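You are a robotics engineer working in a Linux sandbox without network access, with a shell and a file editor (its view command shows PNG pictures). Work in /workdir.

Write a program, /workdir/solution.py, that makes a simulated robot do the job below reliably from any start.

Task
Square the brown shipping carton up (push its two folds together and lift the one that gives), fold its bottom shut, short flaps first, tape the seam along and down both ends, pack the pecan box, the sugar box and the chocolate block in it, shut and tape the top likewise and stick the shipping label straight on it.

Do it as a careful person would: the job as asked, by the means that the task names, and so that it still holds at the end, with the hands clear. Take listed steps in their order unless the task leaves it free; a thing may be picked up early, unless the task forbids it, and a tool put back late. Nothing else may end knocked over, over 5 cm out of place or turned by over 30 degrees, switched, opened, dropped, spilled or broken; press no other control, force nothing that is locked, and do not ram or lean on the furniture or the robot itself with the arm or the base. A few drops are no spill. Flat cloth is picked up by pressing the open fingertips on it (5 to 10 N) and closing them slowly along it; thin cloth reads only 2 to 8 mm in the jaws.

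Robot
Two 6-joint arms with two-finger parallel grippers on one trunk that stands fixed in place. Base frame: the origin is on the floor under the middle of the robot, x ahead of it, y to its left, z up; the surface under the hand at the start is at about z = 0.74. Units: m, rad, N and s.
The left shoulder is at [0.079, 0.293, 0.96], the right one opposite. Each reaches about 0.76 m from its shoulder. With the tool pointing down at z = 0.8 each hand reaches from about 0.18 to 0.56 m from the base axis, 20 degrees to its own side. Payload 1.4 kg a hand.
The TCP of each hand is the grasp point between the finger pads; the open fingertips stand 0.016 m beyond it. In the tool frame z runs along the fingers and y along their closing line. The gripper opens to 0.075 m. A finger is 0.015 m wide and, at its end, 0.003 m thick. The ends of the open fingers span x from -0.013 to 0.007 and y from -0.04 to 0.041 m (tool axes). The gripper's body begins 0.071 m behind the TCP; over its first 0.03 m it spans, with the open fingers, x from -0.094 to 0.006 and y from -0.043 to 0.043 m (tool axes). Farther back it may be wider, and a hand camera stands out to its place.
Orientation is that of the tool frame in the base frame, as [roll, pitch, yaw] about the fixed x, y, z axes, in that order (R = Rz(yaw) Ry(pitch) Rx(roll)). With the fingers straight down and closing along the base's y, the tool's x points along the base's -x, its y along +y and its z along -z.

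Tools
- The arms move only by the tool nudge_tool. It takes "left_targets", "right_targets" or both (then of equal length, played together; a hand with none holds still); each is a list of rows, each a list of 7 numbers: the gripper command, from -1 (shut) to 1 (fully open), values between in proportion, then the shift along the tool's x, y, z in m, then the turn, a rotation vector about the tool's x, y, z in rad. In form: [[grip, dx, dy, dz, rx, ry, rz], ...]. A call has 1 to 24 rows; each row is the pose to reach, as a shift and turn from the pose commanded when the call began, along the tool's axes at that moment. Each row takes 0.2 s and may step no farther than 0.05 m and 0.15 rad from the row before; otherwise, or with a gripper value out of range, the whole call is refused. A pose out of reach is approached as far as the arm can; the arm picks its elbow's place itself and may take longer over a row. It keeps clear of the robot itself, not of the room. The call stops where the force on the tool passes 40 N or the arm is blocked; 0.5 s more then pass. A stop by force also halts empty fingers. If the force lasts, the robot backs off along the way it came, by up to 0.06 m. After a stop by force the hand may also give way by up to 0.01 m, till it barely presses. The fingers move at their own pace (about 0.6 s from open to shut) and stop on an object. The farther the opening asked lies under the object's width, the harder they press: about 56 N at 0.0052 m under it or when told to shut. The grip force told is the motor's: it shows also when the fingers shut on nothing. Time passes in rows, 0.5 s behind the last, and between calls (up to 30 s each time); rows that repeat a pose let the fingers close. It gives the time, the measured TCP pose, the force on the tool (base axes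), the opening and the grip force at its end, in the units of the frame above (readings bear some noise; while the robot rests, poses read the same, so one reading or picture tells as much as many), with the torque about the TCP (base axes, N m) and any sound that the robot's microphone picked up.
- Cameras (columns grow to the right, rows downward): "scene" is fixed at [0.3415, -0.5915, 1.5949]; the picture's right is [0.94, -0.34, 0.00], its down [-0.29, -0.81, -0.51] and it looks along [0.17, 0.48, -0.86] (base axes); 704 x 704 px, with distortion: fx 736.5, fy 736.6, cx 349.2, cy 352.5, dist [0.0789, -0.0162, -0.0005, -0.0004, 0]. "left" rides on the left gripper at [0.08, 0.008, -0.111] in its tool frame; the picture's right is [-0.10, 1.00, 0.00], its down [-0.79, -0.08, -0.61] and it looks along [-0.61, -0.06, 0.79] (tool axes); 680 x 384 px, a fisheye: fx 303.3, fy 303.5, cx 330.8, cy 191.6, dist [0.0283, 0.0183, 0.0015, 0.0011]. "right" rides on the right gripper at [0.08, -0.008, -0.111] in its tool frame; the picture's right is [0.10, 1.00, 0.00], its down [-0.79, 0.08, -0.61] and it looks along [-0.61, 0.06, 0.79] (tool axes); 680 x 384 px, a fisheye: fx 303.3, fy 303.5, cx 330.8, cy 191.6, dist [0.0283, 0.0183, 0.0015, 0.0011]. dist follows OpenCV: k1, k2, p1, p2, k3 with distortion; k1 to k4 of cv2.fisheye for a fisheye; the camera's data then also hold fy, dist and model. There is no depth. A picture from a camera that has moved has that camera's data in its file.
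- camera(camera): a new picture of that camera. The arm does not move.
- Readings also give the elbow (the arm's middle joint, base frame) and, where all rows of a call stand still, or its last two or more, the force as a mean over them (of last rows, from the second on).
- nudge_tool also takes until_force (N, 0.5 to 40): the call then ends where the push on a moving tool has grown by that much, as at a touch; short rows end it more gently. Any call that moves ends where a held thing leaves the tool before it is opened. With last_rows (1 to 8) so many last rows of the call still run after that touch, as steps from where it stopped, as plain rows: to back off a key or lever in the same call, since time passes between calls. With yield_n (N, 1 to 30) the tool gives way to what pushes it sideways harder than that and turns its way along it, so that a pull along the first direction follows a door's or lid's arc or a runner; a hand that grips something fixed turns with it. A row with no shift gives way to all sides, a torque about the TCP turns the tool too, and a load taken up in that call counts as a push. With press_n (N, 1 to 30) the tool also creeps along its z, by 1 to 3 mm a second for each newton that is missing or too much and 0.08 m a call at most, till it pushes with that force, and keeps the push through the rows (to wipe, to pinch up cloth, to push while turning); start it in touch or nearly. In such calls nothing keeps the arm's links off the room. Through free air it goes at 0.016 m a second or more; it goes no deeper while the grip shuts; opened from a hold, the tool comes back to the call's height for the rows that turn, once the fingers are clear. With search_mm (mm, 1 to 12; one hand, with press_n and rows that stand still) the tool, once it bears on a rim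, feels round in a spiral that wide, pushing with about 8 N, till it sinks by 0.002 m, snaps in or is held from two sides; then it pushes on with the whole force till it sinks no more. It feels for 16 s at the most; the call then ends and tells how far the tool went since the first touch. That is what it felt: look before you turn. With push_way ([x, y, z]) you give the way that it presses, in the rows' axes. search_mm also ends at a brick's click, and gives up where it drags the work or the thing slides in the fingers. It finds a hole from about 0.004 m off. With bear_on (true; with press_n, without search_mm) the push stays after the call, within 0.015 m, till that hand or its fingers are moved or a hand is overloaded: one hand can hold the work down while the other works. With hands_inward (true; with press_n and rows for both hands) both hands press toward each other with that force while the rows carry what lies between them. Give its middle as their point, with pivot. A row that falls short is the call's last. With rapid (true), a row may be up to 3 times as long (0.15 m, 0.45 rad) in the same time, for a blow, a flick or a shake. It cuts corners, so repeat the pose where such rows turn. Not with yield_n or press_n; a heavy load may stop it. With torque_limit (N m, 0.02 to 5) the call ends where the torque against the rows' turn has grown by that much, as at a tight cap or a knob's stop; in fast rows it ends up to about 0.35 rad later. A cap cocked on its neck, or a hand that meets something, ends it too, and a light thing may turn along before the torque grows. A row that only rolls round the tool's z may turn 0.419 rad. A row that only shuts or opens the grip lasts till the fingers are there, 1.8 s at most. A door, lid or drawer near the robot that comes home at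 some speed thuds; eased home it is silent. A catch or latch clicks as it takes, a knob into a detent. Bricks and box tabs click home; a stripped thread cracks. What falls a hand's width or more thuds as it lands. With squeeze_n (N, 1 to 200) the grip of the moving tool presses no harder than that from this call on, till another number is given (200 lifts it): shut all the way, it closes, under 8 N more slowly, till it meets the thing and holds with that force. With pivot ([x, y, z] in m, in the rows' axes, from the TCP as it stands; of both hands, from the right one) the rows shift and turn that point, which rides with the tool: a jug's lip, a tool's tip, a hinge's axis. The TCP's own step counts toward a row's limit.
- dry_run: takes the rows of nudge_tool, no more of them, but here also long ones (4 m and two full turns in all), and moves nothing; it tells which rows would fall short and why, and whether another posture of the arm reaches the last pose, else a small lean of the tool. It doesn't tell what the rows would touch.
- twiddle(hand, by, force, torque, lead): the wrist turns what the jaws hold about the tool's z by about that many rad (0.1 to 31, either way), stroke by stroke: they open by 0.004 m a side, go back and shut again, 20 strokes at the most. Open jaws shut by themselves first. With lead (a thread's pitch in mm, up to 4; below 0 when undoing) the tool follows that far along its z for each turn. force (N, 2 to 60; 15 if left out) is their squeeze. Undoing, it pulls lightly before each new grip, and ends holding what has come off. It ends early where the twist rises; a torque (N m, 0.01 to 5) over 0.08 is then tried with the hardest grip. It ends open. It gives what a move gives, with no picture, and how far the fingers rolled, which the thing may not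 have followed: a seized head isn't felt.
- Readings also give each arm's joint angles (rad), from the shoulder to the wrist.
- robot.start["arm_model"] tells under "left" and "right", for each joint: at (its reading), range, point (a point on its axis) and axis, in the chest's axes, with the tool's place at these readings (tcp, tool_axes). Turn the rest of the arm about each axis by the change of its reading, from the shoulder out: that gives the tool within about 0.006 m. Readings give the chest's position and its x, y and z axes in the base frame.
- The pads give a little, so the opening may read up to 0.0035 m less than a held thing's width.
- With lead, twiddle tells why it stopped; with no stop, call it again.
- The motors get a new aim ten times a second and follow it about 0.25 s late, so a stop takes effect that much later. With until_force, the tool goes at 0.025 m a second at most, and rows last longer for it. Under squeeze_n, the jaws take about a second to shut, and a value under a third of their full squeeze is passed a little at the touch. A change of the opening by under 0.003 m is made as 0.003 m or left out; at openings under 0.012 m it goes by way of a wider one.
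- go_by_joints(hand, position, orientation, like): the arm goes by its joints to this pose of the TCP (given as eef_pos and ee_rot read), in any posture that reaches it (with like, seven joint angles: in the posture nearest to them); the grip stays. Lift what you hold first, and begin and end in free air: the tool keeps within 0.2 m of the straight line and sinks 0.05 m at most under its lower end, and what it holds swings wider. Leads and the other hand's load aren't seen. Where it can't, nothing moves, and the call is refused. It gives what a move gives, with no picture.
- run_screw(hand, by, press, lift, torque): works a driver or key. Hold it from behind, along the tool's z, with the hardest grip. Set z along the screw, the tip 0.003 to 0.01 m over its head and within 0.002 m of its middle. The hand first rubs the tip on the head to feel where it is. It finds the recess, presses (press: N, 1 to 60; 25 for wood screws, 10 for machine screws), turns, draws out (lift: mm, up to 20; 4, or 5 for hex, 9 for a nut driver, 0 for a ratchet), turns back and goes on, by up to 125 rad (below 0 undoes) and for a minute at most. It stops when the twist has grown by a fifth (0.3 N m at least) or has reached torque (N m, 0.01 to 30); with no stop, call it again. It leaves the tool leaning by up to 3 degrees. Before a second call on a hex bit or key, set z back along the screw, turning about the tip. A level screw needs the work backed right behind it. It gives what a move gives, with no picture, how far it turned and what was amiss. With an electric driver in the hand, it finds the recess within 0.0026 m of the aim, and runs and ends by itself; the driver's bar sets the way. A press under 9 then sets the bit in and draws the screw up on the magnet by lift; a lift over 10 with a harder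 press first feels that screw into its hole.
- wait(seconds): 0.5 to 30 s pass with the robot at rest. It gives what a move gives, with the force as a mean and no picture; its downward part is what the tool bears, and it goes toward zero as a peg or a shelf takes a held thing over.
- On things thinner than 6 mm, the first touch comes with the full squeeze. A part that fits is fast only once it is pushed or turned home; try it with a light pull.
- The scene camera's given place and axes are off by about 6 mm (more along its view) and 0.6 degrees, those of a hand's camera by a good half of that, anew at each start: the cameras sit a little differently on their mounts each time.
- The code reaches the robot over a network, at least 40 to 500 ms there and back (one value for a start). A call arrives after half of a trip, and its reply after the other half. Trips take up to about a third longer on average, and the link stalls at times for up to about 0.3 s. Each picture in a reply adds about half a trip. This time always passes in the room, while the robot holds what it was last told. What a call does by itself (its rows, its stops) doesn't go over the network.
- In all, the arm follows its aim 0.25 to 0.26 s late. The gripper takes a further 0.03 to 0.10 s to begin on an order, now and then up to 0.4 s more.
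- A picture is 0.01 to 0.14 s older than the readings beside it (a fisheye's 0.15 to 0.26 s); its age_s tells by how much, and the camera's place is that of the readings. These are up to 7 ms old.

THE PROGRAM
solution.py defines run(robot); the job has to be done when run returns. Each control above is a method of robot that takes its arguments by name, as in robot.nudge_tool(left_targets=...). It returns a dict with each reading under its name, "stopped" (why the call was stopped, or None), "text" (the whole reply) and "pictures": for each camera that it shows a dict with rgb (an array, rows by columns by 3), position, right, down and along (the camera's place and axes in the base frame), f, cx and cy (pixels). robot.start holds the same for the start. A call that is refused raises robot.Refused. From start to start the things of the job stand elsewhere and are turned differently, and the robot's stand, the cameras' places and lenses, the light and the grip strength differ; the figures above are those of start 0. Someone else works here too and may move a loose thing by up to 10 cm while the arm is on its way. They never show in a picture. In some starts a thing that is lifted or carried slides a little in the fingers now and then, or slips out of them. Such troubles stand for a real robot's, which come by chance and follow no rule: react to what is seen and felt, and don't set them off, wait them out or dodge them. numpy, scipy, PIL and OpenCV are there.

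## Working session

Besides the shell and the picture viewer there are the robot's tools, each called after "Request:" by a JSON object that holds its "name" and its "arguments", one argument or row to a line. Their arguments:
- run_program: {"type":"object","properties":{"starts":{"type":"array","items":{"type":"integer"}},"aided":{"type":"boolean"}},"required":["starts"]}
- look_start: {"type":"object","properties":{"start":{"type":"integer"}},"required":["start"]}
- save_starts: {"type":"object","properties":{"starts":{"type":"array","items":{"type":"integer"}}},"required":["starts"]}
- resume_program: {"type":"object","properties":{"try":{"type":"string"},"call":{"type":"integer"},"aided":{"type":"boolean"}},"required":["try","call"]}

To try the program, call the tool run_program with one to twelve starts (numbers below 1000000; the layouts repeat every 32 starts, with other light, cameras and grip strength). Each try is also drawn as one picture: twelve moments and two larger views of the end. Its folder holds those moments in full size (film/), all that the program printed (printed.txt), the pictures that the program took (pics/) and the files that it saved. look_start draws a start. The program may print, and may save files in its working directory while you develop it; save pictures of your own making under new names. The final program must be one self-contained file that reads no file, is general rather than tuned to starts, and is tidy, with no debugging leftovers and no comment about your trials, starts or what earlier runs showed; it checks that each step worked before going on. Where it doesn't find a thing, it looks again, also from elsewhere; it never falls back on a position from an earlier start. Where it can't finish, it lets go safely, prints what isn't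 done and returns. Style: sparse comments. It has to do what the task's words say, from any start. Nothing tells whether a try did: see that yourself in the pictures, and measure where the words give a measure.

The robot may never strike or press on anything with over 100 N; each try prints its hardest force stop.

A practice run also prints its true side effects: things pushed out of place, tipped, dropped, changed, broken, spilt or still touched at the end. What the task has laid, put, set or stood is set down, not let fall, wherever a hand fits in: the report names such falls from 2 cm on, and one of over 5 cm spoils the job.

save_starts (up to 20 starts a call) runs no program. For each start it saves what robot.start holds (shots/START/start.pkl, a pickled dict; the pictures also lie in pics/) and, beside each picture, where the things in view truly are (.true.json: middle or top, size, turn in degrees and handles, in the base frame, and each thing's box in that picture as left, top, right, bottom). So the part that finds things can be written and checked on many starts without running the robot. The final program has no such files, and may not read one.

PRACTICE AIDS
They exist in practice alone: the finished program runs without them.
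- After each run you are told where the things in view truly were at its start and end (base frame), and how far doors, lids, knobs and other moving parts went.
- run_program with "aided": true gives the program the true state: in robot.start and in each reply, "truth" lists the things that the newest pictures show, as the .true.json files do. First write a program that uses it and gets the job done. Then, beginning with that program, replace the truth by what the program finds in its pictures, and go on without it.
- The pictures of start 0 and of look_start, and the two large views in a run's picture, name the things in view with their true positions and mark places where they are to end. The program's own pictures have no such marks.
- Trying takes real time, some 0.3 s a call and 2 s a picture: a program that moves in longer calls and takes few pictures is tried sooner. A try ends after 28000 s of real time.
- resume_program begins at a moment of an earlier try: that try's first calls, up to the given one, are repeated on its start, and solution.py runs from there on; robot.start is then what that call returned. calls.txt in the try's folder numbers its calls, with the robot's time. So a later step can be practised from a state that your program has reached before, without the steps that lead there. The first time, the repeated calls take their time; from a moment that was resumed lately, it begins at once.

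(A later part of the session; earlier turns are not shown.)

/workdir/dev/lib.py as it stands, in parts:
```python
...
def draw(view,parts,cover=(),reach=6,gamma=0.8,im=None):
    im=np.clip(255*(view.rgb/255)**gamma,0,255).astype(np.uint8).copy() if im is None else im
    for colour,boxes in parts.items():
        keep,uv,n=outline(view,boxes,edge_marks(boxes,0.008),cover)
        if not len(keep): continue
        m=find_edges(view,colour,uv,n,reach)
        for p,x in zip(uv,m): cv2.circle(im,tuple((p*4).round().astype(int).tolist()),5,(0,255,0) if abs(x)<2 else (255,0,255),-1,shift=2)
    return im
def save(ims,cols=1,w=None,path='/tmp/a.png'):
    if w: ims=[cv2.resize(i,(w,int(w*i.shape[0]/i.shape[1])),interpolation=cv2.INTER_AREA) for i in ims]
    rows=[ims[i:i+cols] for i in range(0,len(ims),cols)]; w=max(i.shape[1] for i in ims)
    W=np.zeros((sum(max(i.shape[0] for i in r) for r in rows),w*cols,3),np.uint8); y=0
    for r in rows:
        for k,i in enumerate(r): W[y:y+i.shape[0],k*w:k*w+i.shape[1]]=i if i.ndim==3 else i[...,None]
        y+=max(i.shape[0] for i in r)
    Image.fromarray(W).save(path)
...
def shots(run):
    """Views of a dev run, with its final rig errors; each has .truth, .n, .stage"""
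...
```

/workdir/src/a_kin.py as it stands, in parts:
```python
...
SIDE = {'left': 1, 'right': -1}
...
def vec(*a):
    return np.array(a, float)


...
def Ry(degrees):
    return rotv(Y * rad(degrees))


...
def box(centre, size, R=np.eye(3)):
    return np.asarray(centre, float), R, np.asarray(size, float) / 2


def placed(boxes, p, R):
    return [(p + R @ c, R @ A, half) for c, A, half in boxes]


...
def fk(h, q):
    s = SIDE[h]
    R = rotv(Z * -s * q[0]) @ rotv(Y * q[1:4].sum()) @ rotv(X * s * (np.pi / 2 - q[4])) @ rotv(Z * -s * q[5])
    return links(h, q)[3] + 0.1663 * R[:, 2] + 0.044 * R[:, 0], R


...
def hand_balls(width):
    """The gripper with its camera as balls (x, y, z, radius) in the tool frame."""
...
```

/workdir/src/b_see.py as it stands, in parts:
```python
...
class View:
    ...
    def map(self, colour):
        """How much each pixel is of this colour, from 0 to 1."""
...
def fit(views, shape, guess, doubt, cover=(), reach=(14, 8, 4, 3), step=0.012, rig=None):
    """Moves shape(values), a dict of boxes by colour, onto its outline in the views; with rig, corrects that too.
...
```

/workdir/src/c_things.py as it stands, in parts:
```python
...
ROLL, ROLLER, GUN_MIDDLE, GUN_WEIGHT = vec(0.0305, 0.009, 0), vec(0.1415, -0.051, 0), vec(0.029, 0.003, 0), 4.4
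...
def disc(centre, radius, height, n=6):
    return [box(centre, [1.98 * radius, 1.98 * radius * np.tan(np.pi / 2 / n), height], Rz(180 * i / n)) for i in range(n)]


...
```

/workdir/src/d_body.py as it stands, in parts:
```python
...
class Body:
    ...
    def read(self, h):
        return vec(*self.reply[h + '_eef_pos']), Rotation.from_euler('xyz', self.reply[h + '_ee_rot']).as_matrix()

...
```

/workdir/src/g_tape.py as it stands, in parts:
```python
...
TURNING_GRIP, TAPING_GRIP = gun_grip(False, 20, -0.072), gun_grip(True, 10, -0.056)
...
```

```bash
cd /workdir; cat dev/build.py dev/hooks.py dev/sim.py dev/b2.py dev/b3.py dev/pic.py dev/all.sh; ls runs | tail -12
```

```text
"""build.py final | [last=N] [peek=1,2] [loud=1,2] [strict=0] [from=RUN:ck] [body=file] [tail=N]"""
import sys,glob,base64
src=''.join(open(f).read() for f in sorted(glob.glob('/workdir/src/[a-x]_*.py')))
if sys.argv[1:]==['final']:
    src=''.join(l for l in src.splitlines(True) if not l.rstrip().endswith('# DEV'))
else:
    o=dict(a.split('=') for a in sys.argv[1:]); st=''
    if 'from' in o:
        run,ck=o['from'].split(':'); st=base64.b64encode(open(glob.glob(f'/workdir/runs/{run}*')[0]+f'/ck_{ck}.pkl','rb').read()).decode()
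        import pickle; print('resume',glob.glob(f'/workdir/runs/{run}*')[0],'call',pickle.loads(base64.b64decode(st))['calls'])
    src+=open('/workdir/dev/hooks.py').read()
    src+=f"\nSTATE={st!r}\nLAST={o.get('last',99)}\nSTRICT={o.get('strict',1)}\nTAIL={o.get('tail',1500)}\nPEEK=lambda i:i in [{o.get('peek','')}]\nLOUD=lambda i:i in [{o.get('loud',o.get('peek',''))}]\nBODY=None\n"
    if 'body' in o: src+=open(f"/workdir/dev/{o['body']}.py").read()
compile(src,'s','exec'); open('/workdir/solution.py','w').write(src)


import base64, pickle, time, traceback
np.set_printoptions(precision=3, suppress=True, linewidth=200)
OUT = []


class Done(Exception): pass


class Spy:
    def __init__(s, robot): s.robot, s.start, s.n, s.truth, s.Refused = robot, robot.start, 0, {}, robot.Refused
    def __getattr__(s, name):
        def call(**kw):
            r = getattr(s.robot, name)(**kw); s.n += 1
            if name == 'camera': s.truth = {t['name'].replace('brown shipping carton', 'c'): t for t in r.get('truth') or []}
            return r
        return call


def true_carton(T):
    walls = [n for n in T if n.endswith('wall')]
    if not walls: return None
    h = -unit(T[walls[0]]['axis']); a = None
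    for n, t in T.items():
        if 'flap' not in n: continue
        s = n.split(); ax = np.array(t['axis']) * (1 if s[2] == 'top' else -1)
        if s[1] in ('front', 'back'): a = ax * (1 if s[1] == 'back' else -1); break
        a = np.cross(ax * (1 if s[1] == 'left' else -1), h) * -1
    if a is None: return None
    a = unit(a - h * (a @ h)); w = np.cross(h, a)
    th = T[walls[0]]['now'] if 'back' not in walls[0] else 180 - T[walls[0]]['now']
    off = {'left': 0.11175 * a, 'right': -0.11175 * a, 'back': 0.08175 * (-cos(th) * a + sin(th) * w)}
    c = np.mean([np.array(T[n]['centre']) - off[n.split()[1]] for n in walls], 0)
    return c, np.column_stack([a, w, h]), th, {''.join(x[0] for x in n.split()[1:3]): round(t['now']) for n, t in sorted(T.items()) if 'flap' in n}


def mm(v): return '(' + ' '.join('%d' % round(x * 1e3) for x in v) + ')'
def xyy(p): return '(%d %d %d)' % (round(p[0] * 1e3), round(p[1] * 1e3), round(p[2]))


class Dev(Job):
    pending = None
    def say(s, *a, quiet=False):
        line = ' '.join(str(np.round(x, 3)) if isinstance(x, (np.ndarray, float)) else str(x) for x in a)
        print('#%d' % s.robot.n, line)
        if not quiet and LOUD(s.stage): OUT.append(line)
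    def shoot(s, name):
        v = super().shoot(name); s.seen.update(s.robot.truth)
        s.shots.append(dict(n=s.robot.n, name=name, read=v.read, hands=v.hands, told=v.told, f=v.f, c=v.c, k=v.k, fisheye=v.fisheye, grey=v.grey, truth=s.robot.truth, stage=s.stage))
        return v
    def move(s, *a, **kw):
        s.seen = {}
        return super().move(*a, **kw)
    def truth_line(s):
        k = true_carton(s.seen)
        if k is None: return 'unseen'
        c, K, th, fl = k
        tilt = deg(np.arccos(np.abs(K[2]).max()))
        return 'c%s y%d th%d%s %s' % (mm(c), wrap(heading(K[:, 0]) - 90 if abs(K[2, 0]) < 0.7 else heading(K[:, 1]), 180), th, ' tilt%d' % tilt if tilt > 2 else '', ' '.join('%s%d' % x for x in fl.items() if abs(x[1]) > 2))
    def peek(s, tag, cam=None):
        hands = ' '.join('%s%s F%s' % (h[0], mm(s.tip(h)), s.push(h, s.tip(h)).round().astype(int)) for h in SIDE)
        if not PEEK(s.stage): return s.say(tag, hands, quiet=True)
        for c in [cam] if cam else ('scene', 'left', 'right'):
            if cam or true_carton(s.seen) is None: s.shoot(c)
        things = ' '.join('%s%s y%d t%d' % (n[:3], mm(t['centre']), t['yaw'], t['tilt']) for n, t in s.seen.items() if n in GOODS and cam)
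        s.say(tag, s.truth_line(), things); s.say('   ', hands, quiet=True)
    def peek_gun(s, k, cam=None):
        if not PEEK(s.stage): return
        if cam: s.shoot(cam)
        for c in ('scene', 'left', 'right'):
            s.shoot(c); t = s.seen.get('red tape gun'); K = true_carton(s.seen)
            if t and K: break
        else: return
        u = K[1][:, 0] * np.sign(K[1][:, 0] @ k.u); k = k._replace(c=K[0], R=frame(Z, cross(u, Z)))
        g = vec(*t['centre']); d = vec(*t['handles'][0]) - g
        beta = deg(np.arctan2(d[2], d @ k.u) + np.arctan2(0.017, 0.0935)); side = deg(np.arcsin(d @ k.v / 0.095))
        r = g + gun_axes(k, beta) @ ROLLER - k.at(0, 0, 0) - k.v * sin(side) * 0.14
        s.say('roller true', mm(k.R.T @ r), 'b%d s%d' % (beta, side), 'est', mm(s.last_at), s.truth_line())
    def log_stroke(s, st, want, at, g, G):
        s.last_at = at
        s.say('stroke', np.array(want), 'e', mm(at - vec(0, *want[:2])), 'F', (st.k.R.T @ s.push('right', g + G @ ROLLER, (g + G @ GUN_MIDDLE, GUN_WEIGHT * Z))).round(1), s.reply.get('heard') or '', quiet=True)
    def log_match(s, name, guess, place, share, length):
        T, e = {**s.first, **s.seen}, ''
        t = T.get({'tape gun': 'red tape gun', 'label': 'shipping label', 'flat carton': 'c back wall'}.get(name, name))
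        if t:
            p = vec(*t['centre'][:2], t.get('yaw', 0) + 90 * (name == 'label'))
            if name == 'flat carton': yaw = heading(-vec(*t['axis'])); p = vec(*(vec(*t['centre']) + Rz(yaw) @ Y * 0.08)[:2], yaw)
            e = xyy(vec(*(place - p)[:2], wrap(place[2] - p[2], 180)))
        s.say('saw', name[:7], xyy(place), 'e' + e, '%.2f %.1f' % (share, length), quiet=share > 0.7 and name != 'flat carton')
    def log_carton(s, guess, k, share, length):
        s.say('saw k', xyy(k.place), 'sk%d' % k.skew, np.round(k.upper).astype(int), '%.2f %.1f' % (share, length), '|', s.truth_line())
    def checkpoint(s, tag):
        d = {k: v for k, v in s.__dict__.items() if k not in ('robot', 'reply', 'shots', 'seen', 'rig', 'carton')}
        d.update(error=s.rig.error, grey=s.rig.grey, k=s.carton and tuple(s.carton), calls=s.robot.n)
        pickle.dump(d, open('ck_%s%s.pkl' % (s.stage, tag), 'wb'))
        print('CK %s%s call %d time %.0f real %.0f' % (s.stage, tag, s.robot.n, s.reply['time'], time.time() - s.t0))
    def skip(s, i):
        if i < s.stage: return True
        s.stage = i; s.checkpoint(''); OUT.append('[%d]' % i)
        if i > LAST: raise Done
    def failed(s, name, trouble):
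        OUT.append('FAIL %s: %s' % (name, str(trouble)[:150])); print(traceback.format_exc()[-900:])
        if STRICT: s.shoot('scene'); raise Done


def develop(robot):
    job = Dev(Spy(robot)); job.shots, job.seen, job.stage = [], {}, 0
    job.first = {t['name'].replace('brown shipping carton', 'c'): t for t in robot.start.get('truth') or []}
    if STATE:
        d = pickle.loads(base64.b64decode(STATE)); job.rig.error, job.rig.grey, k = d.pop('error'), d.pop('grey'), d.pop('k')
        job.carton, job.robot.n = k and Carton(*k), d.pop('calls'); job.__dict__.update(d)
        for h in SIDE:
            if norm(job.sent[h][0] - job.read(h)[0]) > 0.012 and not len(job.load[h]):
                OUT.append('RESYNC ' + h); job.reply = job.robot.go_by_joints(hand=h, position=list(job.reply[h + '_eef_pos']), orientation=list(job.reply[h + '_ee_rot']))
                job.sent[h], job.opening[h] = job.read(h), job.width(h)
    job.t0 = time.time()
    try:
        BODY(job) if BODY else job.work()
    except Done: pass
    except Exception: OUT.append(traceback.format_exc()[-600:])
    pickle.dump((job.shots, job.rig.error), open('shots.pkl', 'wb'))
    print(' ' * 3000 + '\n' + '\n'.join(OUT)[-TAIL:] + '\ncalls %d time %.0f real %.0f' % (job.robot.n, job.reply['time'], time.time() - job.t0))
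"""Kinematic stand-in: sim.py starts... ; prints troubles, least clearances and joint margins per stage"""
import sys,inspect,traceback,os
exec(open('/workdir/dev/lib.py').read())
L=pickle.load(open('/workdir/dev/layouts.pkl','rb'))
class Fake:
    class Refused(Exception): pass
    def __init__(s,st):
        s.r={k:v for k,v in st.items() if k!='pictures'}; s.start=dict(s.r); s.n=0; s.rows=0
    def nudge_tool(s,**kw):
        s.n+=1; s.r['stopped']=None; s.r['heard']='snap'
        for h in SIDE:
            rows=kw.get(h+'_targets')
            if not rows: continue
            A=np.vstack([np.zeros(7),rows]); assert 1<=len(rows)<=24
            assert norm(np.diff(A[:,1:4],axis=0),axis=1).max()<=0.05
            assert max(norm(logr(rotv(a).T@rotv(b))) for a,b in zip(A[:,4:],A[1:,4:]))<=0.15
            p,R=vec(*s.r[h+'_eef_pos']),rpy(s.r[h+'_ee_rot'])
            s.r[h+'_eef_pos']=p+R@A[-1,1:4]; s.r[h+'_ee_rot']=Rotation.from_matrix(R@rotv(A[-1,4:])).as_euler('xyz'); s.r[h+'_width']=(A[-1,0]+1)*0.0375
        s.rows+=len(A)-1
        return dict(s.r)
    def wait(s,seconds): s.n+=1; return dict(s.r)
def caller(skip=('move','go','both','jaws','settle','step','caller','withdraw','to','rows')):
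    f=sys._getframe()
    while f.f_code.co_name in skip: f=f.f_back
    return '%s:%d'%(f.f_code.co_name,f.f_lineno) if f.f_code.co_name!='travel' else 'travel<%s:%d'%(f.f_back.f_code.co_name,f.f_back.f_lineno)
class Sim(Job):
    pics=0
    def say(s,*a,**k):
        if LOUD: print('   ',*[np.round(x,3) if isinstance(x,(np.ndarray,float)) else x for x in a])
    def peek(s,*a): pass
    log_match=log_carton=log_stroke=checkpoint=peek_gun=peek
    def skip(s,i): s.stage=i; return i>LAST
    def failed(s,name,t): s.notes.append('FAIL[%d] %s @%s'%(s.stage,t,' '.join('%s:%d'%(f.name,f.lineno) for f in traceback.extract_tb(t.__traceback__)[1:5]))); raise StopIteration
    def shoot(s,name): s.pics+=1
    def calibrate(s):
        for n,p in s.true.items(): s.note(n,p)
    def match(s,name,views,guess): s.note(name,guess); return guess
    def seek(s,name,views): return s.places[name]
    def match_carton(s,views,k,**kw): return k.put(k.place),1
    def gun_in_hand(s,grip): return grip
    def drag_flat(s):
        goal=s.flat_spot(s.places['flat carton']); old=s.find
        def find(name,*a): s.note(name,goal); return old(name,*a)
        s.find=find; r=super().drag_flat(); s.find=old; return r
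    def jaws(s,h,opening,**o):
        super().jaws(h,opening,**o); f=sys._getframe(1)
        if opening==0 and 'squeeze_n' in o: s.reply[h+'_width']=s.robot.r[h+'_width']=f.f_locals.get('width',0.003)
    def move(s,ways,step=0.015,turn=0.1,**kw):
        rows=s.rows(ways,step,turn); who=caller()
        if not who.startswith('travel'):
          n=len(next(iter(rows.values())))
          for i in range(0,n,2) if n>1 else [0]:
            B={}
            for h in SIDE:
                q,m=ik(h,*(rows[h][i] if h in rows else s.aim(h))); B[h]=arm_balls(h,q,s.shape(h))
                if h not in rows: continue
                if m<0.0: s.worst(who,h[0]+' limit',m*100)
                for name,boxes in {**s.world,'trunk':TRUNK}.items():
                    b=B[h][:len(s.shape(h))] if name=='trunk' else B[h]
                    if name in('carton','flat carton','table') or (name==sys._getframe(2).f_locals.get('name')): continue
                    if name=='tape gun' and who.split(':')[0] in('close_in','let_gun_go','shift_gun'): continue
                    d=(distance(boxes,b[:,:3])-b[:,3]).min()
                    if d<0: s.worst(who,h[0]+' '+name,d*1e3)
            d=apart(*B.values())
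            if d<0.0: s.worst(who,'arms',d*1e3)
        return super().move(ways,step,turn,**kw)
    def worst(s,who,what,d): key='[%d]%s %s'%(s.stage,who.split(':')[0] if not LOUD else who,what); s.bad[key]=min(s.bad.get(key,0),d)
    def expect(s,k):
        super().expect(k); P=lattice(k.plates(),0.02)
        for name,boxes in s.world.items():
            if name not in('carton','table') and (d:=distance(boxes,P).min())<0: s.worst(caller(('expect','caller','see_carton')),'carton in '+name,d*1e3)
if os.path.exists('/workdir/dev/sim_extra.py'): exec(open('/workdir/dev/sim_extra.py').read())
o=dict(a.split('=') for a in sys.argv[1:] if '=' in a); LAST=int(o.get('last',99)); LOUD=int(o.get('loud',0))
for n in [int(a) for a in sys.argv[1:] if '=' not in a] or range(32):
    job=Sim(Fake(pickle.load(open(f'/workdir/shots/{n}/start.pkl','rb')))); job.true=L[n]; job.notes=[]; job.bad={}; t=time.time()
    try: job.work()
    except StopIteration: pass
    except Exception: job.notes.append(traceback.format_exc()[-700:])
    print(n,'calls %d rows %d pics %d %.0fs'%(job.robot.n,job.robot.rows,job.pics,time.time()-t),'; '.join('%s %d'%x for x in job.bad.items() if x[1]<=-1),*job.notes,flush=True)
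def lab(job, tag, cams=('scene', 'right')):
    for c in cams: job.shoot(c)
    t, K = job.seen.get('shipping label'), true_carton(job.seen); k = job.carton
    if t and K:
        u = K[1][:, 0] * np.sign(K[1][:, 0] @ k.u); kt = k._replace(c=K[0], R=frame(Z, cross(u, Z)))
        t = 'L', mm(kt.R.T @ (vec(*t['centre']) - kt.at(0, 0, 0))), 'y%d t%d' % (wrap(t['yaw'] - heading(kt.v), 180), t['tilt']), t['foot_top_z'], mm(K[0])
    job.say(tag, 'tip', mm(k.R.T @ (job.tip('left') - k.at(0, 0, 0))), 'w %.4f' % job.width('left'), *(t or ()), job.reply.get('heard') or '')
def BODY(job):
    job.expect(job.carton._replace(upper=AJAR)); job.stage = 10
    job.see_carton(job.carton); job.seal(); job.checkpoint('sealed'); job.stage = 11
    k, p = job.carton, job.places['label']
    job.travel('left', job.vantage('left', vec(p[0], p[1], FEEDER_TOP), 0.25, 1), 0.075); v = job.shoot('left')
    p = job.match('label', [v], p)
    g = (30, 0, -1)
    job.travel('left', at_feeder(p, g, 0.04, 0.006), 0.032)
    job.settle('left', at_feeder(p, g, 0, -0.001))
    job.jaws('left', 0, squeeze_n=200)
    job.go('left', *(at_feeder(p, g, out, up) for out, up in ((0.005, 0.01), (0.015, 0.03), (0.04, 0.05), (0.05, 0.11))), step=0.012)
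    job.load['left'] = balls([0, 0, 0.02], [0, 0.03, 0.1], 4, 0.04)
    job.travel('left', over_top(k, g, 0.1, -0.03))
    job.travel('right', job.vantage('right', k.at(LABEL_V, 0, 0.02), 0.28, 2), 0.075)
    job.load['left'] = EMPTY
    lab(job, 'hover')
    for up, out in ((0.075, -0.03), (0.06, -0.026), (0.045, -0.014), (0.03, -0.006), (0.015, -0.001), (0.004, 0)):
        job.go('left', over_top(k, g, up, out), step=0.006); lab(job, 'lay %s' % up, ('right',))
    job.travel('right', dab(k, -0.035, 0, 0.04), 0)
    job.go('right', dab(k, -0.035), dab(k, -0.035, 5), step=0.008); lab(job, 'pressed')
    job.go('right', dab(k, 0.005, 5), step=0.008); lab(job, 'wiped')
    job.go('left', over_top(k, g, 0.009, 0), opening=0.012); lab(job, 'opened')
    job.go('left', over_top(k, g, 0.009, 0.03), step=0.006); lab(job, 'out')
    job.go('left', over_top(k, g, 0.05, 0.08)); lab(job, 'away')
    job.go('right', dab(k, 0.06, 5), dab(k, 0.06, 0, 0.04), step=0.008)
    job.watch(k.at(0, 0, 0), far=0.3); lab(job, 'end', ('scene', 'left', 'right'))
def BODY(job):
    job.expect(job.carton._replace(upper=AJAR)); job.stage = 10
    job.see_carton(job.carton); self = job
    k, wall, top = self.carton, (1, 0, 1), (1, 1, 0)
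    grip = self.take_gun(lambda grip: Stroke(self, k, grip).pose(-END - 0.025, 0.02, 85))
    self.travel('left', span(k, 0, 0.03, 0, 0.065), 0.075)
    self.go('left', span(k, 0, 0.03, 0, 0.03), span(k, 0, 0.03, 15), step=0.008)
    stroke = Stroke(self, k, grip)
    for u, z in ((-END - 0.025, 0.02), (-END - 0.02, -0.06), (-END - 0.015, -0.064)):
        stroke.to(u, z, 85); self.peek_gun(k, 'left')
    for z0 in (-0.064, -0.04):
        self.heard = ''
        for z, force, up in ((z0, 2, 0), (z0, 6, 0), (z0 + 0.012, 6, 0.7), (-0.015, 6, 0.7)):
            stroke.to(-END, z, 85, force, up, wall); self.say(z, force, self.heard, '%.4f' % self.width('right')); self.peek_gun(k)
        if self.heard: break
        stroke.to(-END - 0.02, -0.015, 85); stroke.to(-END - 0.02, -0.04, 85)
"""pic.py run cols width call[l|r|s][@x0,y0,x1,y1] ... : montage of the pictures at or just before these calls"""
exec(open('/workdir/dev/lib.py').read())
S,_=shots(sys.argv[1]); ims=[]
if len(sys.argv)==2: print(' '.join('%d%s'%(s.n,s.name[0]) for s in S))
for a in sys.argv[4:]:
    a,*crop=a.split('@'); s=min((s for s in S if s.name[0]==a[-1]),key=lambda s:abs(s.n-int(a[:-1]))); im=np.array(Image.open(s.f).convert('RGB'))
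    if crop: x0,y0,x1,y1=map(int,crop[0].split(',')); im=im[y0:y1,x0:x1].copy()
    w=int(sys.argv[3]); im=cv2.resize(im,(w,w*im.shape[0]//im.shape[1]),interpolation=cv2.INTER_CUBIC if w>im.shape[1] else cv2.INTER_AREA)
    cv2.putText(im,'%d%s'%(s.n,s.name[0]),(3,14),0,0.5,(255,255,0)); ims.append(im)
if ims: save(ims,int(sys.argv[2]))
export OMP_NUM_THREADS=1 OPENBLAS_NUM_THREADS=1; (python3 dev/sim.py $(seq 0 15) "$@" > /tmp/s1.txt &  python3 dev/sim.py $(seq 16 31) "$@" > /tmp/s2.txt; wait); cat /tmp/s1.txt /tmp/s2.txt | grep '^[0-9]' | sed 's/calls.*s  *\[/[/; /calls.*s *$/d' | cut -c1-420
070_start27
071_start27
072_start27
073_start27
074_start27
075_start27
076_start27
077_start27
078_start27
079_start27
080_start27
081_start27
```

View /workdir/start0/pics/000_scene.png

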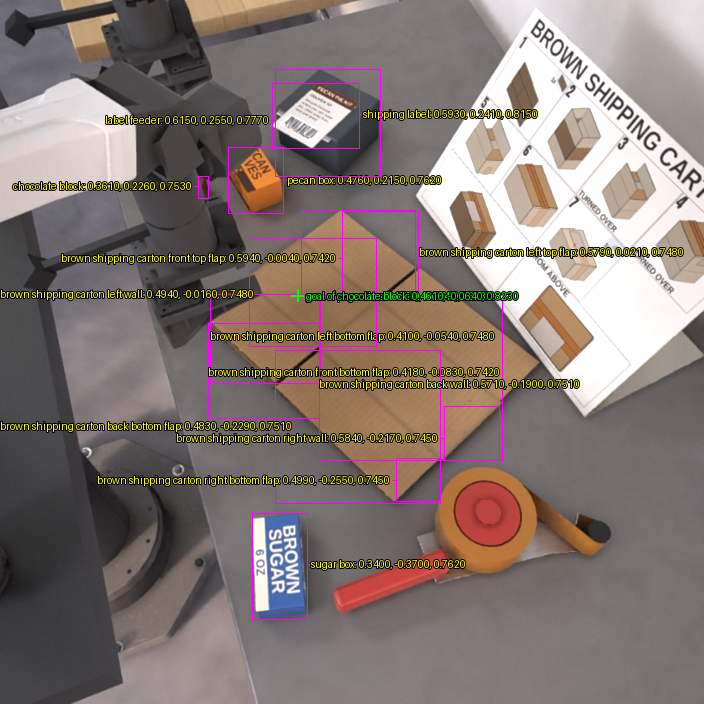

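```bash
cd /workdir; cat dev/lib.py; ls runs/074_start27 runs/074_start27/film; ls runs/074_start27/pics | wc -l; python3 dev/pic.py 074; grep -v "^#[0-9]*    " runs/074_start27/printed.txt | cut -c1-170 | head -120
```

```text
import glob,pickle,json,time,sys
from PIL import Image
for f in sorted(glob.glob('/workdir/src/[a-x]_*.py')): exec(compile(open(f).read(),f,'exec'))
np.set_printoptions(precision=4, suppress=True, linewidth=200)
def rpy(r): return Rotation.from_euler('xyz', r).as_matrix()
def dataset(start,run='064'):
    data,st,T=pickle.load(open(f'/workdir/runs/{run}_start{start}/data.pkl','rb')); rig=Rig()
    return [View(c,p,{h:(vec(*r[h+'_eef_pos']),rpy(r[h+'_ee_rot'])) for h in SIDE},{h:hand_balls(r[h+'_width']) for h in SIDE},rig) for c,p,r in data],rig,T
def flat_true(T):
    w=T['c back wall']; yaw=heading(-vec(*w['axis'])); return vec(*(vec(*w['centre'])+Rz(yaw)@vec(0,0.08,0))[:2],yaw)
def draw(view,parts,cover=(),reach=6,gamma=0.8,im=None):
    im=np.clip(255*(view.rgb/255)**gamma,0,255).astype(np.uint8).copy() if im is None else im
    for colour,boxes in parts.items():
        keep,uv,n=outline(view,boxes,edge_marks(boxes,0.008),cover)
        if not len(keep): continue
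        m=find_edges(view,colour,uv,n,reach)
        for p,x in zip(uv,m): cv2.circle(im,tuple((p*4).round().astype(int).tolist()),5,(0,255,0) if abs(x)<2 else (255,0,255),-1,shift=2)
    return im
def save(ims,cols=1,w=None,path='/tmp/a.png'):
    if w: ims=[cv2.resize(i,(w,int(w*i.shape[0]/i.shape[1])),interpolation=cv2.INTER_AREA) for i in ims]
    rows=[ims[i:i+cols] for i in range(0,len(ims),cols)]; w=max(i.shape[1] for i in ims)
    W=np.zeros((sum(max(i.shape[0] for i in r) for r in rows),w*cols,3),np.uint8); y=0
    for r in rows:
        for k,i in enumerate(r): W[y:y+i.shape[0],k*w:k*w+i.shape[1]]=i if i.ndim==3 else i[...,None]
        y+=max(i.shape[0] for i in r)
    Image.fromarray(W).save(path)
def layout(s):
    T={}
    for c in ('scene','left','right'):
        for t in json.load(open(f'/workdir/shots/{s}/pics/000_{c}.true.json'))['things']: T[t['name'].replace('brown shipping carton','c')]=t
    return T
def places(T):
    out={}
    for n,t in T.items():
        if n in GOODS: out[n]=vec(*t['centre'][:2],t['yaw'])
        if n=='red tape gun': out['tape gun']=vec(*t['centre'][:2],t['yaw'])
        if n=='shipping label': out['label']=vec(*t['centre'][:2],wrap(t['yaw']+90))
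        if n=='c back wall': out['flat carton']=flat_true(T)
    return out
def shots(run):
    """Views of a dev run, with its final rig errors; each has .truth, .n, .stage"""
    d=glob.glob(f'/workdir/runs/{run}*')[0]; S,err=pickle.load(open(d+'/shots.pkl','rb')); rig=Rig(); rig.error=err.copy(); out=[]
    files=[f for f in sorted(glob.glob(d+'/pics/*.png')) if not f.split('/')[-1].startswith('000')]
    files=sorted(files,key=lambda f:int(f.split("/")[-1].split("_")[0]))[-len(S):]; assert all(m["name"] in f for m,f in zip(S,files))
    class Lazy:
        def __init__(s,m,f): s.m,s.f=m,f; s.__dict__.update(n=m['n'],name=m['name'],stage=m['stage'],truth=m['truth'])
        def __call__(s):
            m=s.m; rig.grey[m['name']]=m['grey']; R=m['told'][1]
            pic=dict(rgb=np.array(Image.open(s.f).convert('RGB')),position=m['told'][0],right=R[:,0],down=R[:,1],along=R[:,2],f=m['f'][0],fy=m['f'][1],cx=m['c'][0],cy=m['c'][1],dist=m['k'],model='fisheye' if m['fisheye'] else '')
            v=View(m['name'],pic,m['read'],m['hands'],rig); v.truth,v.n,v.stage=m['truth'],m['n'],m['stage']; return v
    return [Lazy(m,f) for m,f in zip(S,files)],rig
runs/074_start27:
calls.txt
ck_10.pkl
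ck_10held.pkl
ck_10swivelled.pkl
ck_11.pkl
film
film.png
pics
printed.txt
shots.pkl
solution.py

runs/074_start27/film:
00_686s.png
01_702s.png
02_715s.png
03_740s.png
04_771s.png
05_775s.png
06_777s.png
07_807s.png
08_816s.png
09_851s.png
10_876s.png
11_894s.png
70
400s 403s 408s 413s 414l 415r 417s 418r 421r 426r 430r 434s 436l 437s 439l 440s 442l 443s 446s 464s 472s 487s 488l 489r 491s 492r 494r 499r 507s 508r 510r 515r 522s 523r
CK 10 call 395 time 686 real 0
CK 10swivelled call 395 time 686 real 0
#400 astride c(447 6 797) y67 th92 lt91 rt94 
#403 down c(447 6 797) y67 th92 ft90 lt91 rt95 
#408 down c(447 6 797) y67 th92 bt90 fb90 ft90 lt91 rt90 
#415 saw k (446 -4 65) sk-1 [90 90 54 55] 0.86 2.3 | c(447 6 797) y67 th92 bt53 ft53 lt91 rt89
CK 10held call 415 time 736 real 83
#418 saw tape gu (507 -351 74) e(-15 -16 -2) 0.84 1.8
#421 saw tape gu (508 -350 74) e(-14 -15 -2) 0.82 0.6
#426 gripped tape gun 0.0218 c(447 6 797) y67 th92 bt53 fb90 ft53 lt91 rt89 
#430 in hand [-0.004 -0.     0.    -0.417] 1.0 0.016
#434 spanned c(447 6 797) y67 th92 bt89 fb90 ft90 lt91 rt90 
#435 stroke [-0.15  0.02 85.    0.    0.  ] e (-1 -1 3) F [ 0.3  0.1 -1.4] 
#437 roller true (6 -151 27) b84 s0 est (-1 -152 23) c(447 6 797) y67 th92 bt89 fb90 ft90 lt91 rt90
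#438 stroke [-0.146 -0.05  85.     0.     0.   ] e (1 -2 5) F [ 0.9  0.  -1.3] 
#440 roller true (7 -148 -41) b84 s0 est (1 -147 -45) c(447 6 797) y67 th92 bt89 fb90 ft90 lt91 rt90
#441 stroke [-0.14 -0.05 85.    0.    0.  ] e (-2 0 -5) F [ 0.2  0.1 -0.6] 
#443 roller true (4 -139 -53) b85 s0 est (-2 -141 -55) c(447 6 797) y67 th92 bt89 fb90 ft90 lt91 rt90
#444 stroke [-0.126 -0.05  85.     2.     0.   ] e (-1 3 -2) F [ 0.6  1.9 -0.9] 
#445 stroke [-0.126 -0.05  85.     6.     0.   ] e (0 9 -3) F [ 1.1  5.5 -1.3] rip
#446 roller true (4 -126 -50) b85 s0 est (0 -117 -53) c(447 6 797) y67 th92 bt89 fb90 ft90 lt91 rt90
#447 stroke [-0.126 -0.03  85.     6.     0.7  ] e (0 8 -2) F [ 0.8  5.6 -0.5] rip
#448 stroke [-0.126 -0.012 85.     6.     0.7  ] e (-1 8 -2) F [ 1.   5.8 -0.3] rip
#449 stroke [-0.126 -0.005 85.     1.     0.7  ] e (1 3 3) F [0.4 1.2 0.2] 
#450 stroke [-0.126  0.022 85.     0.3    0.7  ] e (4 2 3) F [-0.9  0.5  0.7] 
#451 stroke [-0.103  0.02  85.     0.7    0.5  ] e (0 10 3) F [-0.   0.2  0.5] 
#452 stroke [-0.103  0.014 85.     0.6   -2.   ] e (-4 10 -2) F [ 0.4 -0.  -2.2] 
#453 stroke [-0.103  0.014 85.     0.6   -6.   ] e (-4 10 -4) F [ 0.4 -0.1 -5.7] rip
#454 stroke [-0.09   0.014 85.     0.6   -6.   ] e (-2 -1 -5) F [ 0.8 -0.1 -6.3] 
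#458 stroke [-0.07   0.014 75.128  0.7   -6.   ] e (1 -6 -5) F [ 0.2  0.2 -6. ] rip
#459 stroke [-0.036  0.014 68.503  0.7   -6.   ] e (1 -6 -5) F [-0.2  0.3 -5.7] rip
#460 stroke [-0.002  0.014 61.877  0.7   -6.   ] e (1 -4 -4) F [-0.   0.5 -5.7] rip
#461 stroke [ 0.032  0.014 55.251  0.7   -6.   ] e (1 -2 -4) F [ 0.9 -0.1 -6.7] rip
#462 stroke [ 0.066  0.014 48.626  0.7   -6.   ] e (0 0 -4) F [ 0.6 -0.1 -6.1] rip
#463 stroke [ 0.1    0.014 42.     0.7   -6.   ] e (1 -1 -3) F [ 1.1 -0.5 -6.4] rip
#464 roller true (8 96 13) b40 s0 est (1 99 10) c(447 6 797) y67 th92 bt90 fb90 ft90 lt91 rt90
#465 stroke [ 0.11   0.014 40.     0.7   -1.   ] e (4 -1 0) F [-1.7  2.   0.5] rip
#466 stroke [ 0.136  0.014 40.     0.7   -0.3  ] e (3 2 0) F [-1.6  1.5  0.4] 
#467 stroke [ 0.134 -0.012 40.     0.5   -0.7  ] e (-1 2 -3) F [-0.6  0.7 -0. ] 
#468 stroke [ 0.126 -0.012 40.    -2.    -0.6  ] e (-5 -2 -3) F [ 0.6 -2.2 -0.9] rip
#469 stroke [ 0.126 -0.012 40.    -6.    -0.6  ] e (-8 -9 -1) F [-0.1 -4.7  0.2] 
#470 stroke [ 0.126 -0.03  40.    -6.    -0.6  ] e (-1 -9 5) F [ 0.7 -5.6 -1. ] rip
#471 stroke [ 0.126 -0.05  40.    -6.    -0.6  ] e (1 -8 4) F [ 1.  -5.9 -1.4] rip
#472 roller true (12 125 -47) b39 s0 est (1 118 -46) c(451 5 797) y68 th92 bt90 ft90 lt91 rt90
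#473 stroke [ 0.122 -0.05  45.    -4.    -0.5  ] e (6 -4 -1) F [-1.1 -2.8  0.1] 
#474 stroke [ 0.122 -0.05  50.    -4.    -0.5  ] e (1 -3 -1) F [-1.2 -2.8  0.5] snap
#475 stroke [ 0.146 -0.05  50.     0.     0.   ] e (0 -6 2) F [-0.6  0.8  0.6] 
#476 stroke [ 0.166 -0.04  50.     0.     0.   ] e (1 -3 -3) F [-2.1  1.7  1.6] 
#477 stroke [ 0.166  0.05  50.     0.     0.   ] e (1 -1 -1) F [-1.5  1.2  0.9] 
#489 saw k (450 -4 67) sk-1 [90 90 90 91] 0.90 2.3 | c(451 5 797) y68 th92 bt90 ft90 lt91 rt90
CK 11 call 489 time 847 real 268
#492 saw tape gu (505 -355 75) e(-15 -16 -1) 0.80 1.9
#494 saw tape gu (506 -354 75) e(-14 -15 -1) 0.83 0.6
#499 gripped tape gun 0.0218 c(451 5 797) y68 th92 bt90 ft90 lt91 rt90 
#508 saw tape gu (490 -353 51) e(-14 -17 -1) 0.75 2.0
#510 saw tape gu (486 -355 51) e(-18 -19 -1) 0.62 0.8
#515 gripped tape gun 0.0218 c(451 5 797) y68 th92 bt90 fb90 ft90 lt91 rt90 
#523 saw tape gu (485 -329 11) e(-13 -16 0) 0.77 1.8
                                                                                                                                                                          
[10]
astride c(447 6 797) y67 th92 lt91 rt94 
down c(447 6 797) y67 th92 ft90 lt91 rt95 
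down c(447 6 797) y67 th92 bt90 fb90 ft90 lt91 rt90 
saw k (446 -4 65) sk-1 [90 90 54 55] 0.86 2.3 | c(447 6 797) y67 th92 bt53 ft53 lt91 rt89
gripped tape gun 0.0218 c(447 6 797) y67 th92 bt53 fb90 ft53 lt91 rt89 
in hand [-0.004 -0.     0.    -0.417] 1.0 0.016
spanned c(447 6 797) y67 th92 bt89 fb90 ft90 lt91 rt90 
roller true (6 -151 27) b84 s0 est (-1 -152 23) c(447 6 797) y67 th92 bt89 fb90 ft90 lt91 rt90
roller true (7 -148 -41) b84 s0 est (1 -147 -45) c(447 6 797) y67 th92 bt89 fb90 ft90 lt91 rt90
roller true (4 -139 -53) b85 s0 est (-2 -141 -55) c(447 6 797) y67 th92 bt89 fb90 ft90 lt91 rt90
roller true (4 -126 -50) b85 s0 est (0 -117 -53) c(447 6 797) y67 th92 bt89 fb90 ft90 lt91 rt90
roller true (8 96 13) b40 s0 est (1 99 10) c(447 6 797) y67 th92 bt90 fb90 ft90 lt91 rt90
roller true (12 125 -47) b39 s0 est (1 118 -46) c(451 5 797) y68 th92 bt90 ft90 lt91 rt90
saw k (450 -4 67) sk-1 [90 90 90 91] 0.90 2.3 | c(451 5 797) y68 th92 bt90 ft90 lt91 rt90
[11]
gripped tape gun 0.0218 c(451 5 797) y68 th92 bt90 ft90 lt91 rt90 
saw tape gu (486 -355 51) e(-18 -19 -1) 0.62 0.8
gripped tape gun 0.0218 c(451 5 797) y68 th92 bt90 fb90 ft90 lt91 rt90 
calls 523 time 893 real 337
```

```bash
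cd /workdir; python3 dev/pic.py 074 2 680 487s@150,150,550,450 488l 489r 436l 442l 523r
```

```text
(no output)
```

View /tmp/a.png

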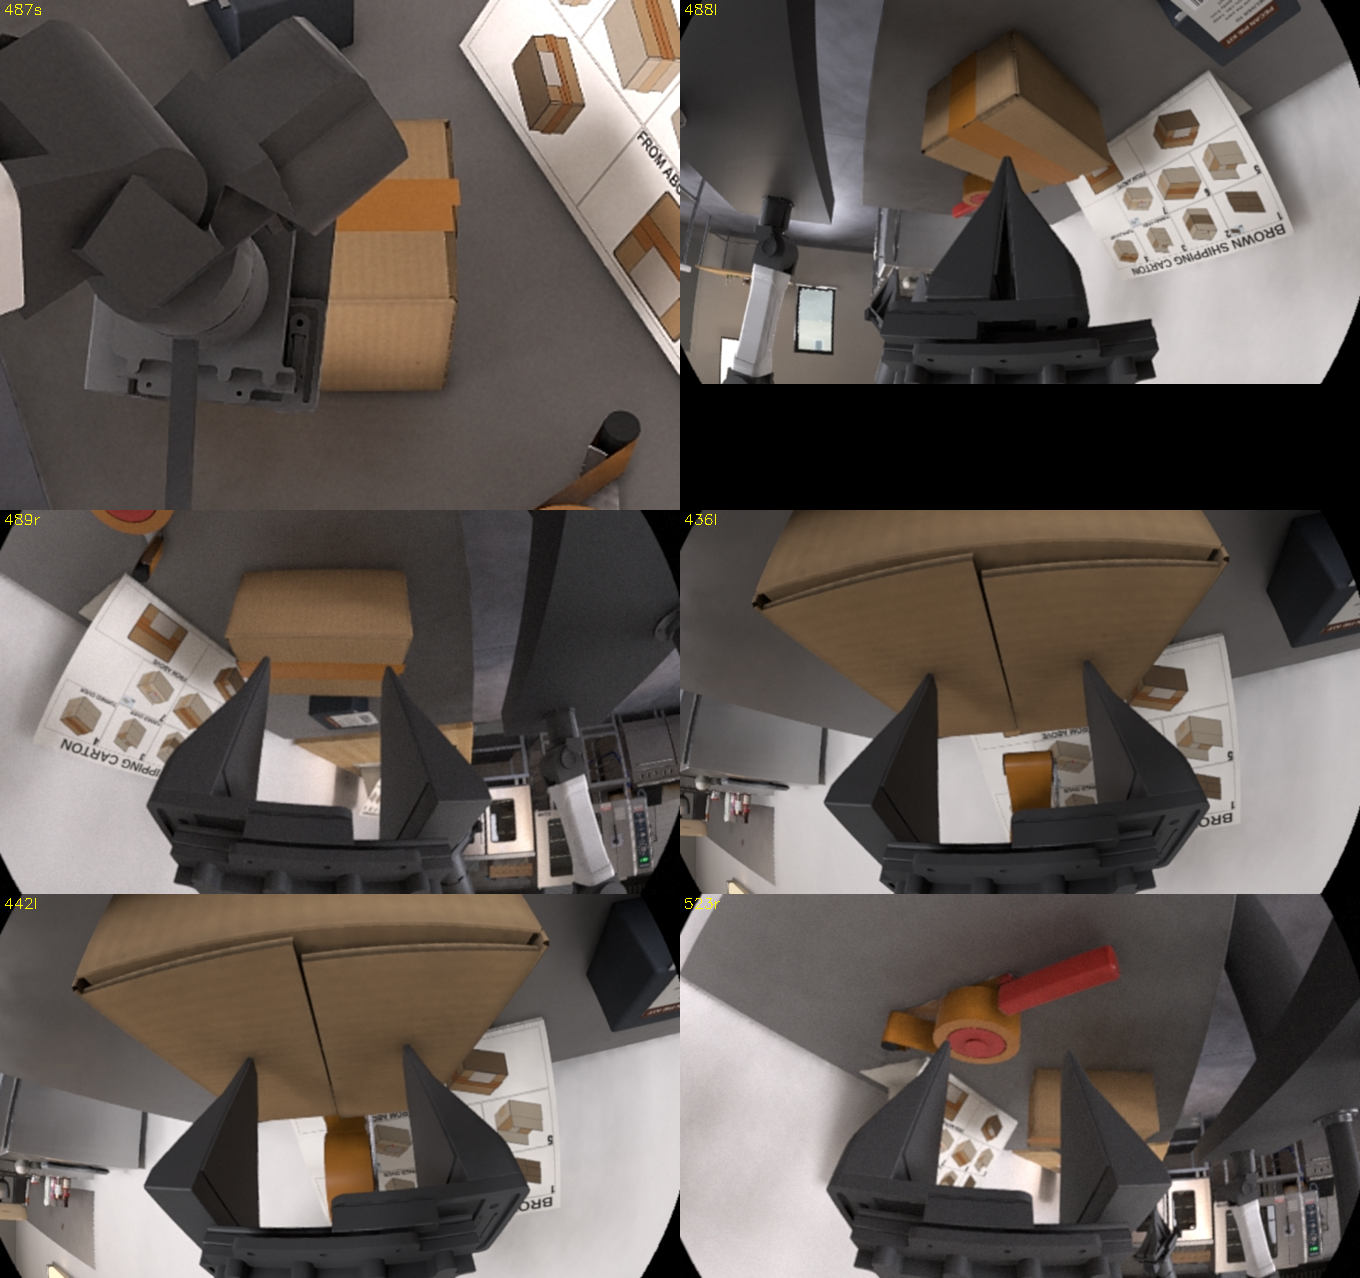

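```bash
cd /workdir; python3 dev/pic.py 074 2 680 426r 430r 434s@100,50,650,400 437s@100,50,650,400
```

```text
(no output)
```

View /tmp/a.png

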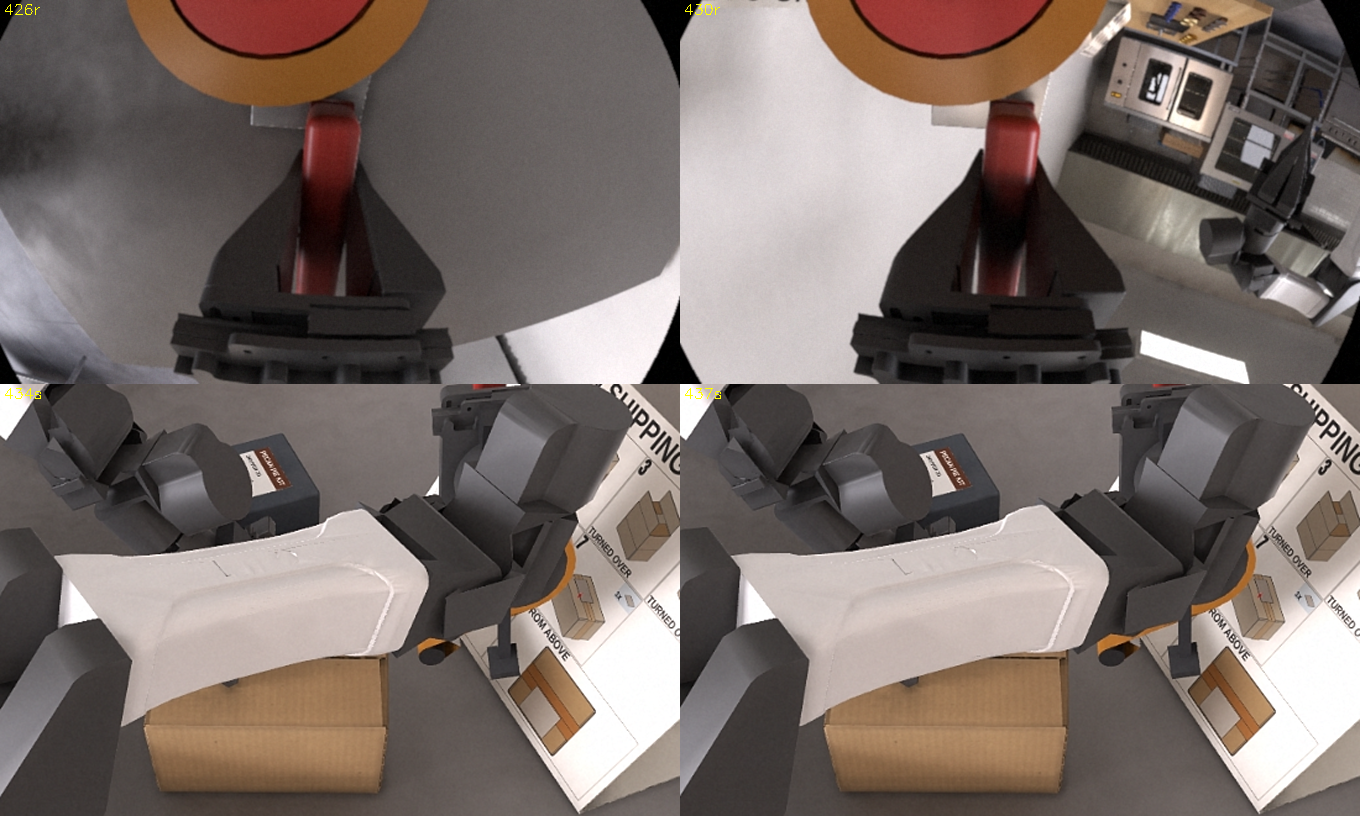

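```bash
cd /workdir; for r in 071 074 075 076 077 078 079 080; do echo $r; grep -E "in hand|gripped tape" runs/${r}_start27/printed.txt | grep '^#' | cut -c1-80; done
cat > /tmp/t1.py <<'E'
exec(open('/workdir/dev/lib.py').read())
import re
def gun2():
    handle=[box([-0.091,-0.017,0],[0.125,0.022,0.03])]
    return {'red':handle+disc(ROLL+0.0245*Z,0.037,0.002,12),'warm':handle+disc(ROLL,0.054,0.048,12)}
E2=gun2(); ims=[]
for r in ('071','074','076','077','078','079','080'):
    try: S,rig=shots(r)
    except Exception as e: print(r,e); continue
    txt=open(f'/workdir/runs/{r}_start27/printed.txt').read()
    for n in map(int,re.findall(r'#(\d+) in hand',txt)):
        s=[s for s in S if s.n==n and s.name=='right']
        if not s: continue
        v=s[0](); v.hands={h:hand_balls(0.022) for h in SIDE}
        p,R=fk('right',v.q['right']); grip=TAPING_GRIP
        def slid(x): return grip[0]+vec(x[0],x[1],x[2]),Ry(x[3])@grip[1]
        def shape(x):
            G=R@slid(x)[1].T
            return {c:placed(b,p-G@slid(x)[0],G) for c,b in E2.items()}
        val,share,length=fit([v],shape,np.zeros(4),vec(0.008,0.002,0.003,4),reach=(40,30,20,10,5,3),step=0.004)
        print(r,n,val,share,length); ims.append(draw(v,shape(val)))
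save(ims[:6],2)
E
python3 /tmp/t1.py
```

```text
071
#177 gripped tape gun 0.0218 c(453 6 876) y71 th92 bb88 fb90 lb91 rb91 pec(436 3
#192 gripped tape gun 0.0218 c(453 6 876) y71 th92 bb89 fb90 lb91 rb90 pec(436 3
#196 in hand [-0.002 -0.    -0.     0.32 ] 0.6 0.04
074
#426 gripped tape gun 0.0218 c(447 6 797) y67 th92 bt53 fb90 ft53 lt91 rt89 
#430 in hand [-0.004 -0.     0.    -0.417] 1.0 0.016
#499 gripped tape gun 0.0218 c(451 5 797) y68 th92 bt90 ft90 lt91 rt90 
#515 gripped tape gun 0.0218 c(451 5 797) y68 th92 bt90 fb90 ft90 lt91 rt90 
075
076
077
078
#505 gripped tape gun 0.0218 l(331 200 984) F[0 0 0] r(496 -424 755) F[ 0  0 -1]
#519 gripped tape gun 0.0218 l(331 200 984) F[0 0 0] r(517 -397 754) F[ 0  0 -1]
#523 in hand [-0.003 -0.     0.001 -2.539] 0.0 0.0
079
080
#506 gripped tape gun 0.0218 c(450 11 797) y65 th92 bt53 fb90 ft53 lt91 rt89 
#521 gripped tape gun 0.0218 c(450 11 797) y65 th92 bt53 ft53 lt91 rt89 
#525 in hand [-0.003 -0.    -0.     0.267] 0.5 0.032
071 196 [-0.0013 -0.0001  0.0012  0.3555] 0.5819672131147541 0.488
074 430 [-0.0015 -0.0007  0.002  -1.4863] 0.5983606557377049 0.488
078 523 [-0.0016 -0.0014  0.0048 -2.4468] 0.7777777777777778 0.432
080 525 [ 0.0001 -0.0013  0.0015 -2.7008] 0.6974789915966386 0.47600000000000003
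```

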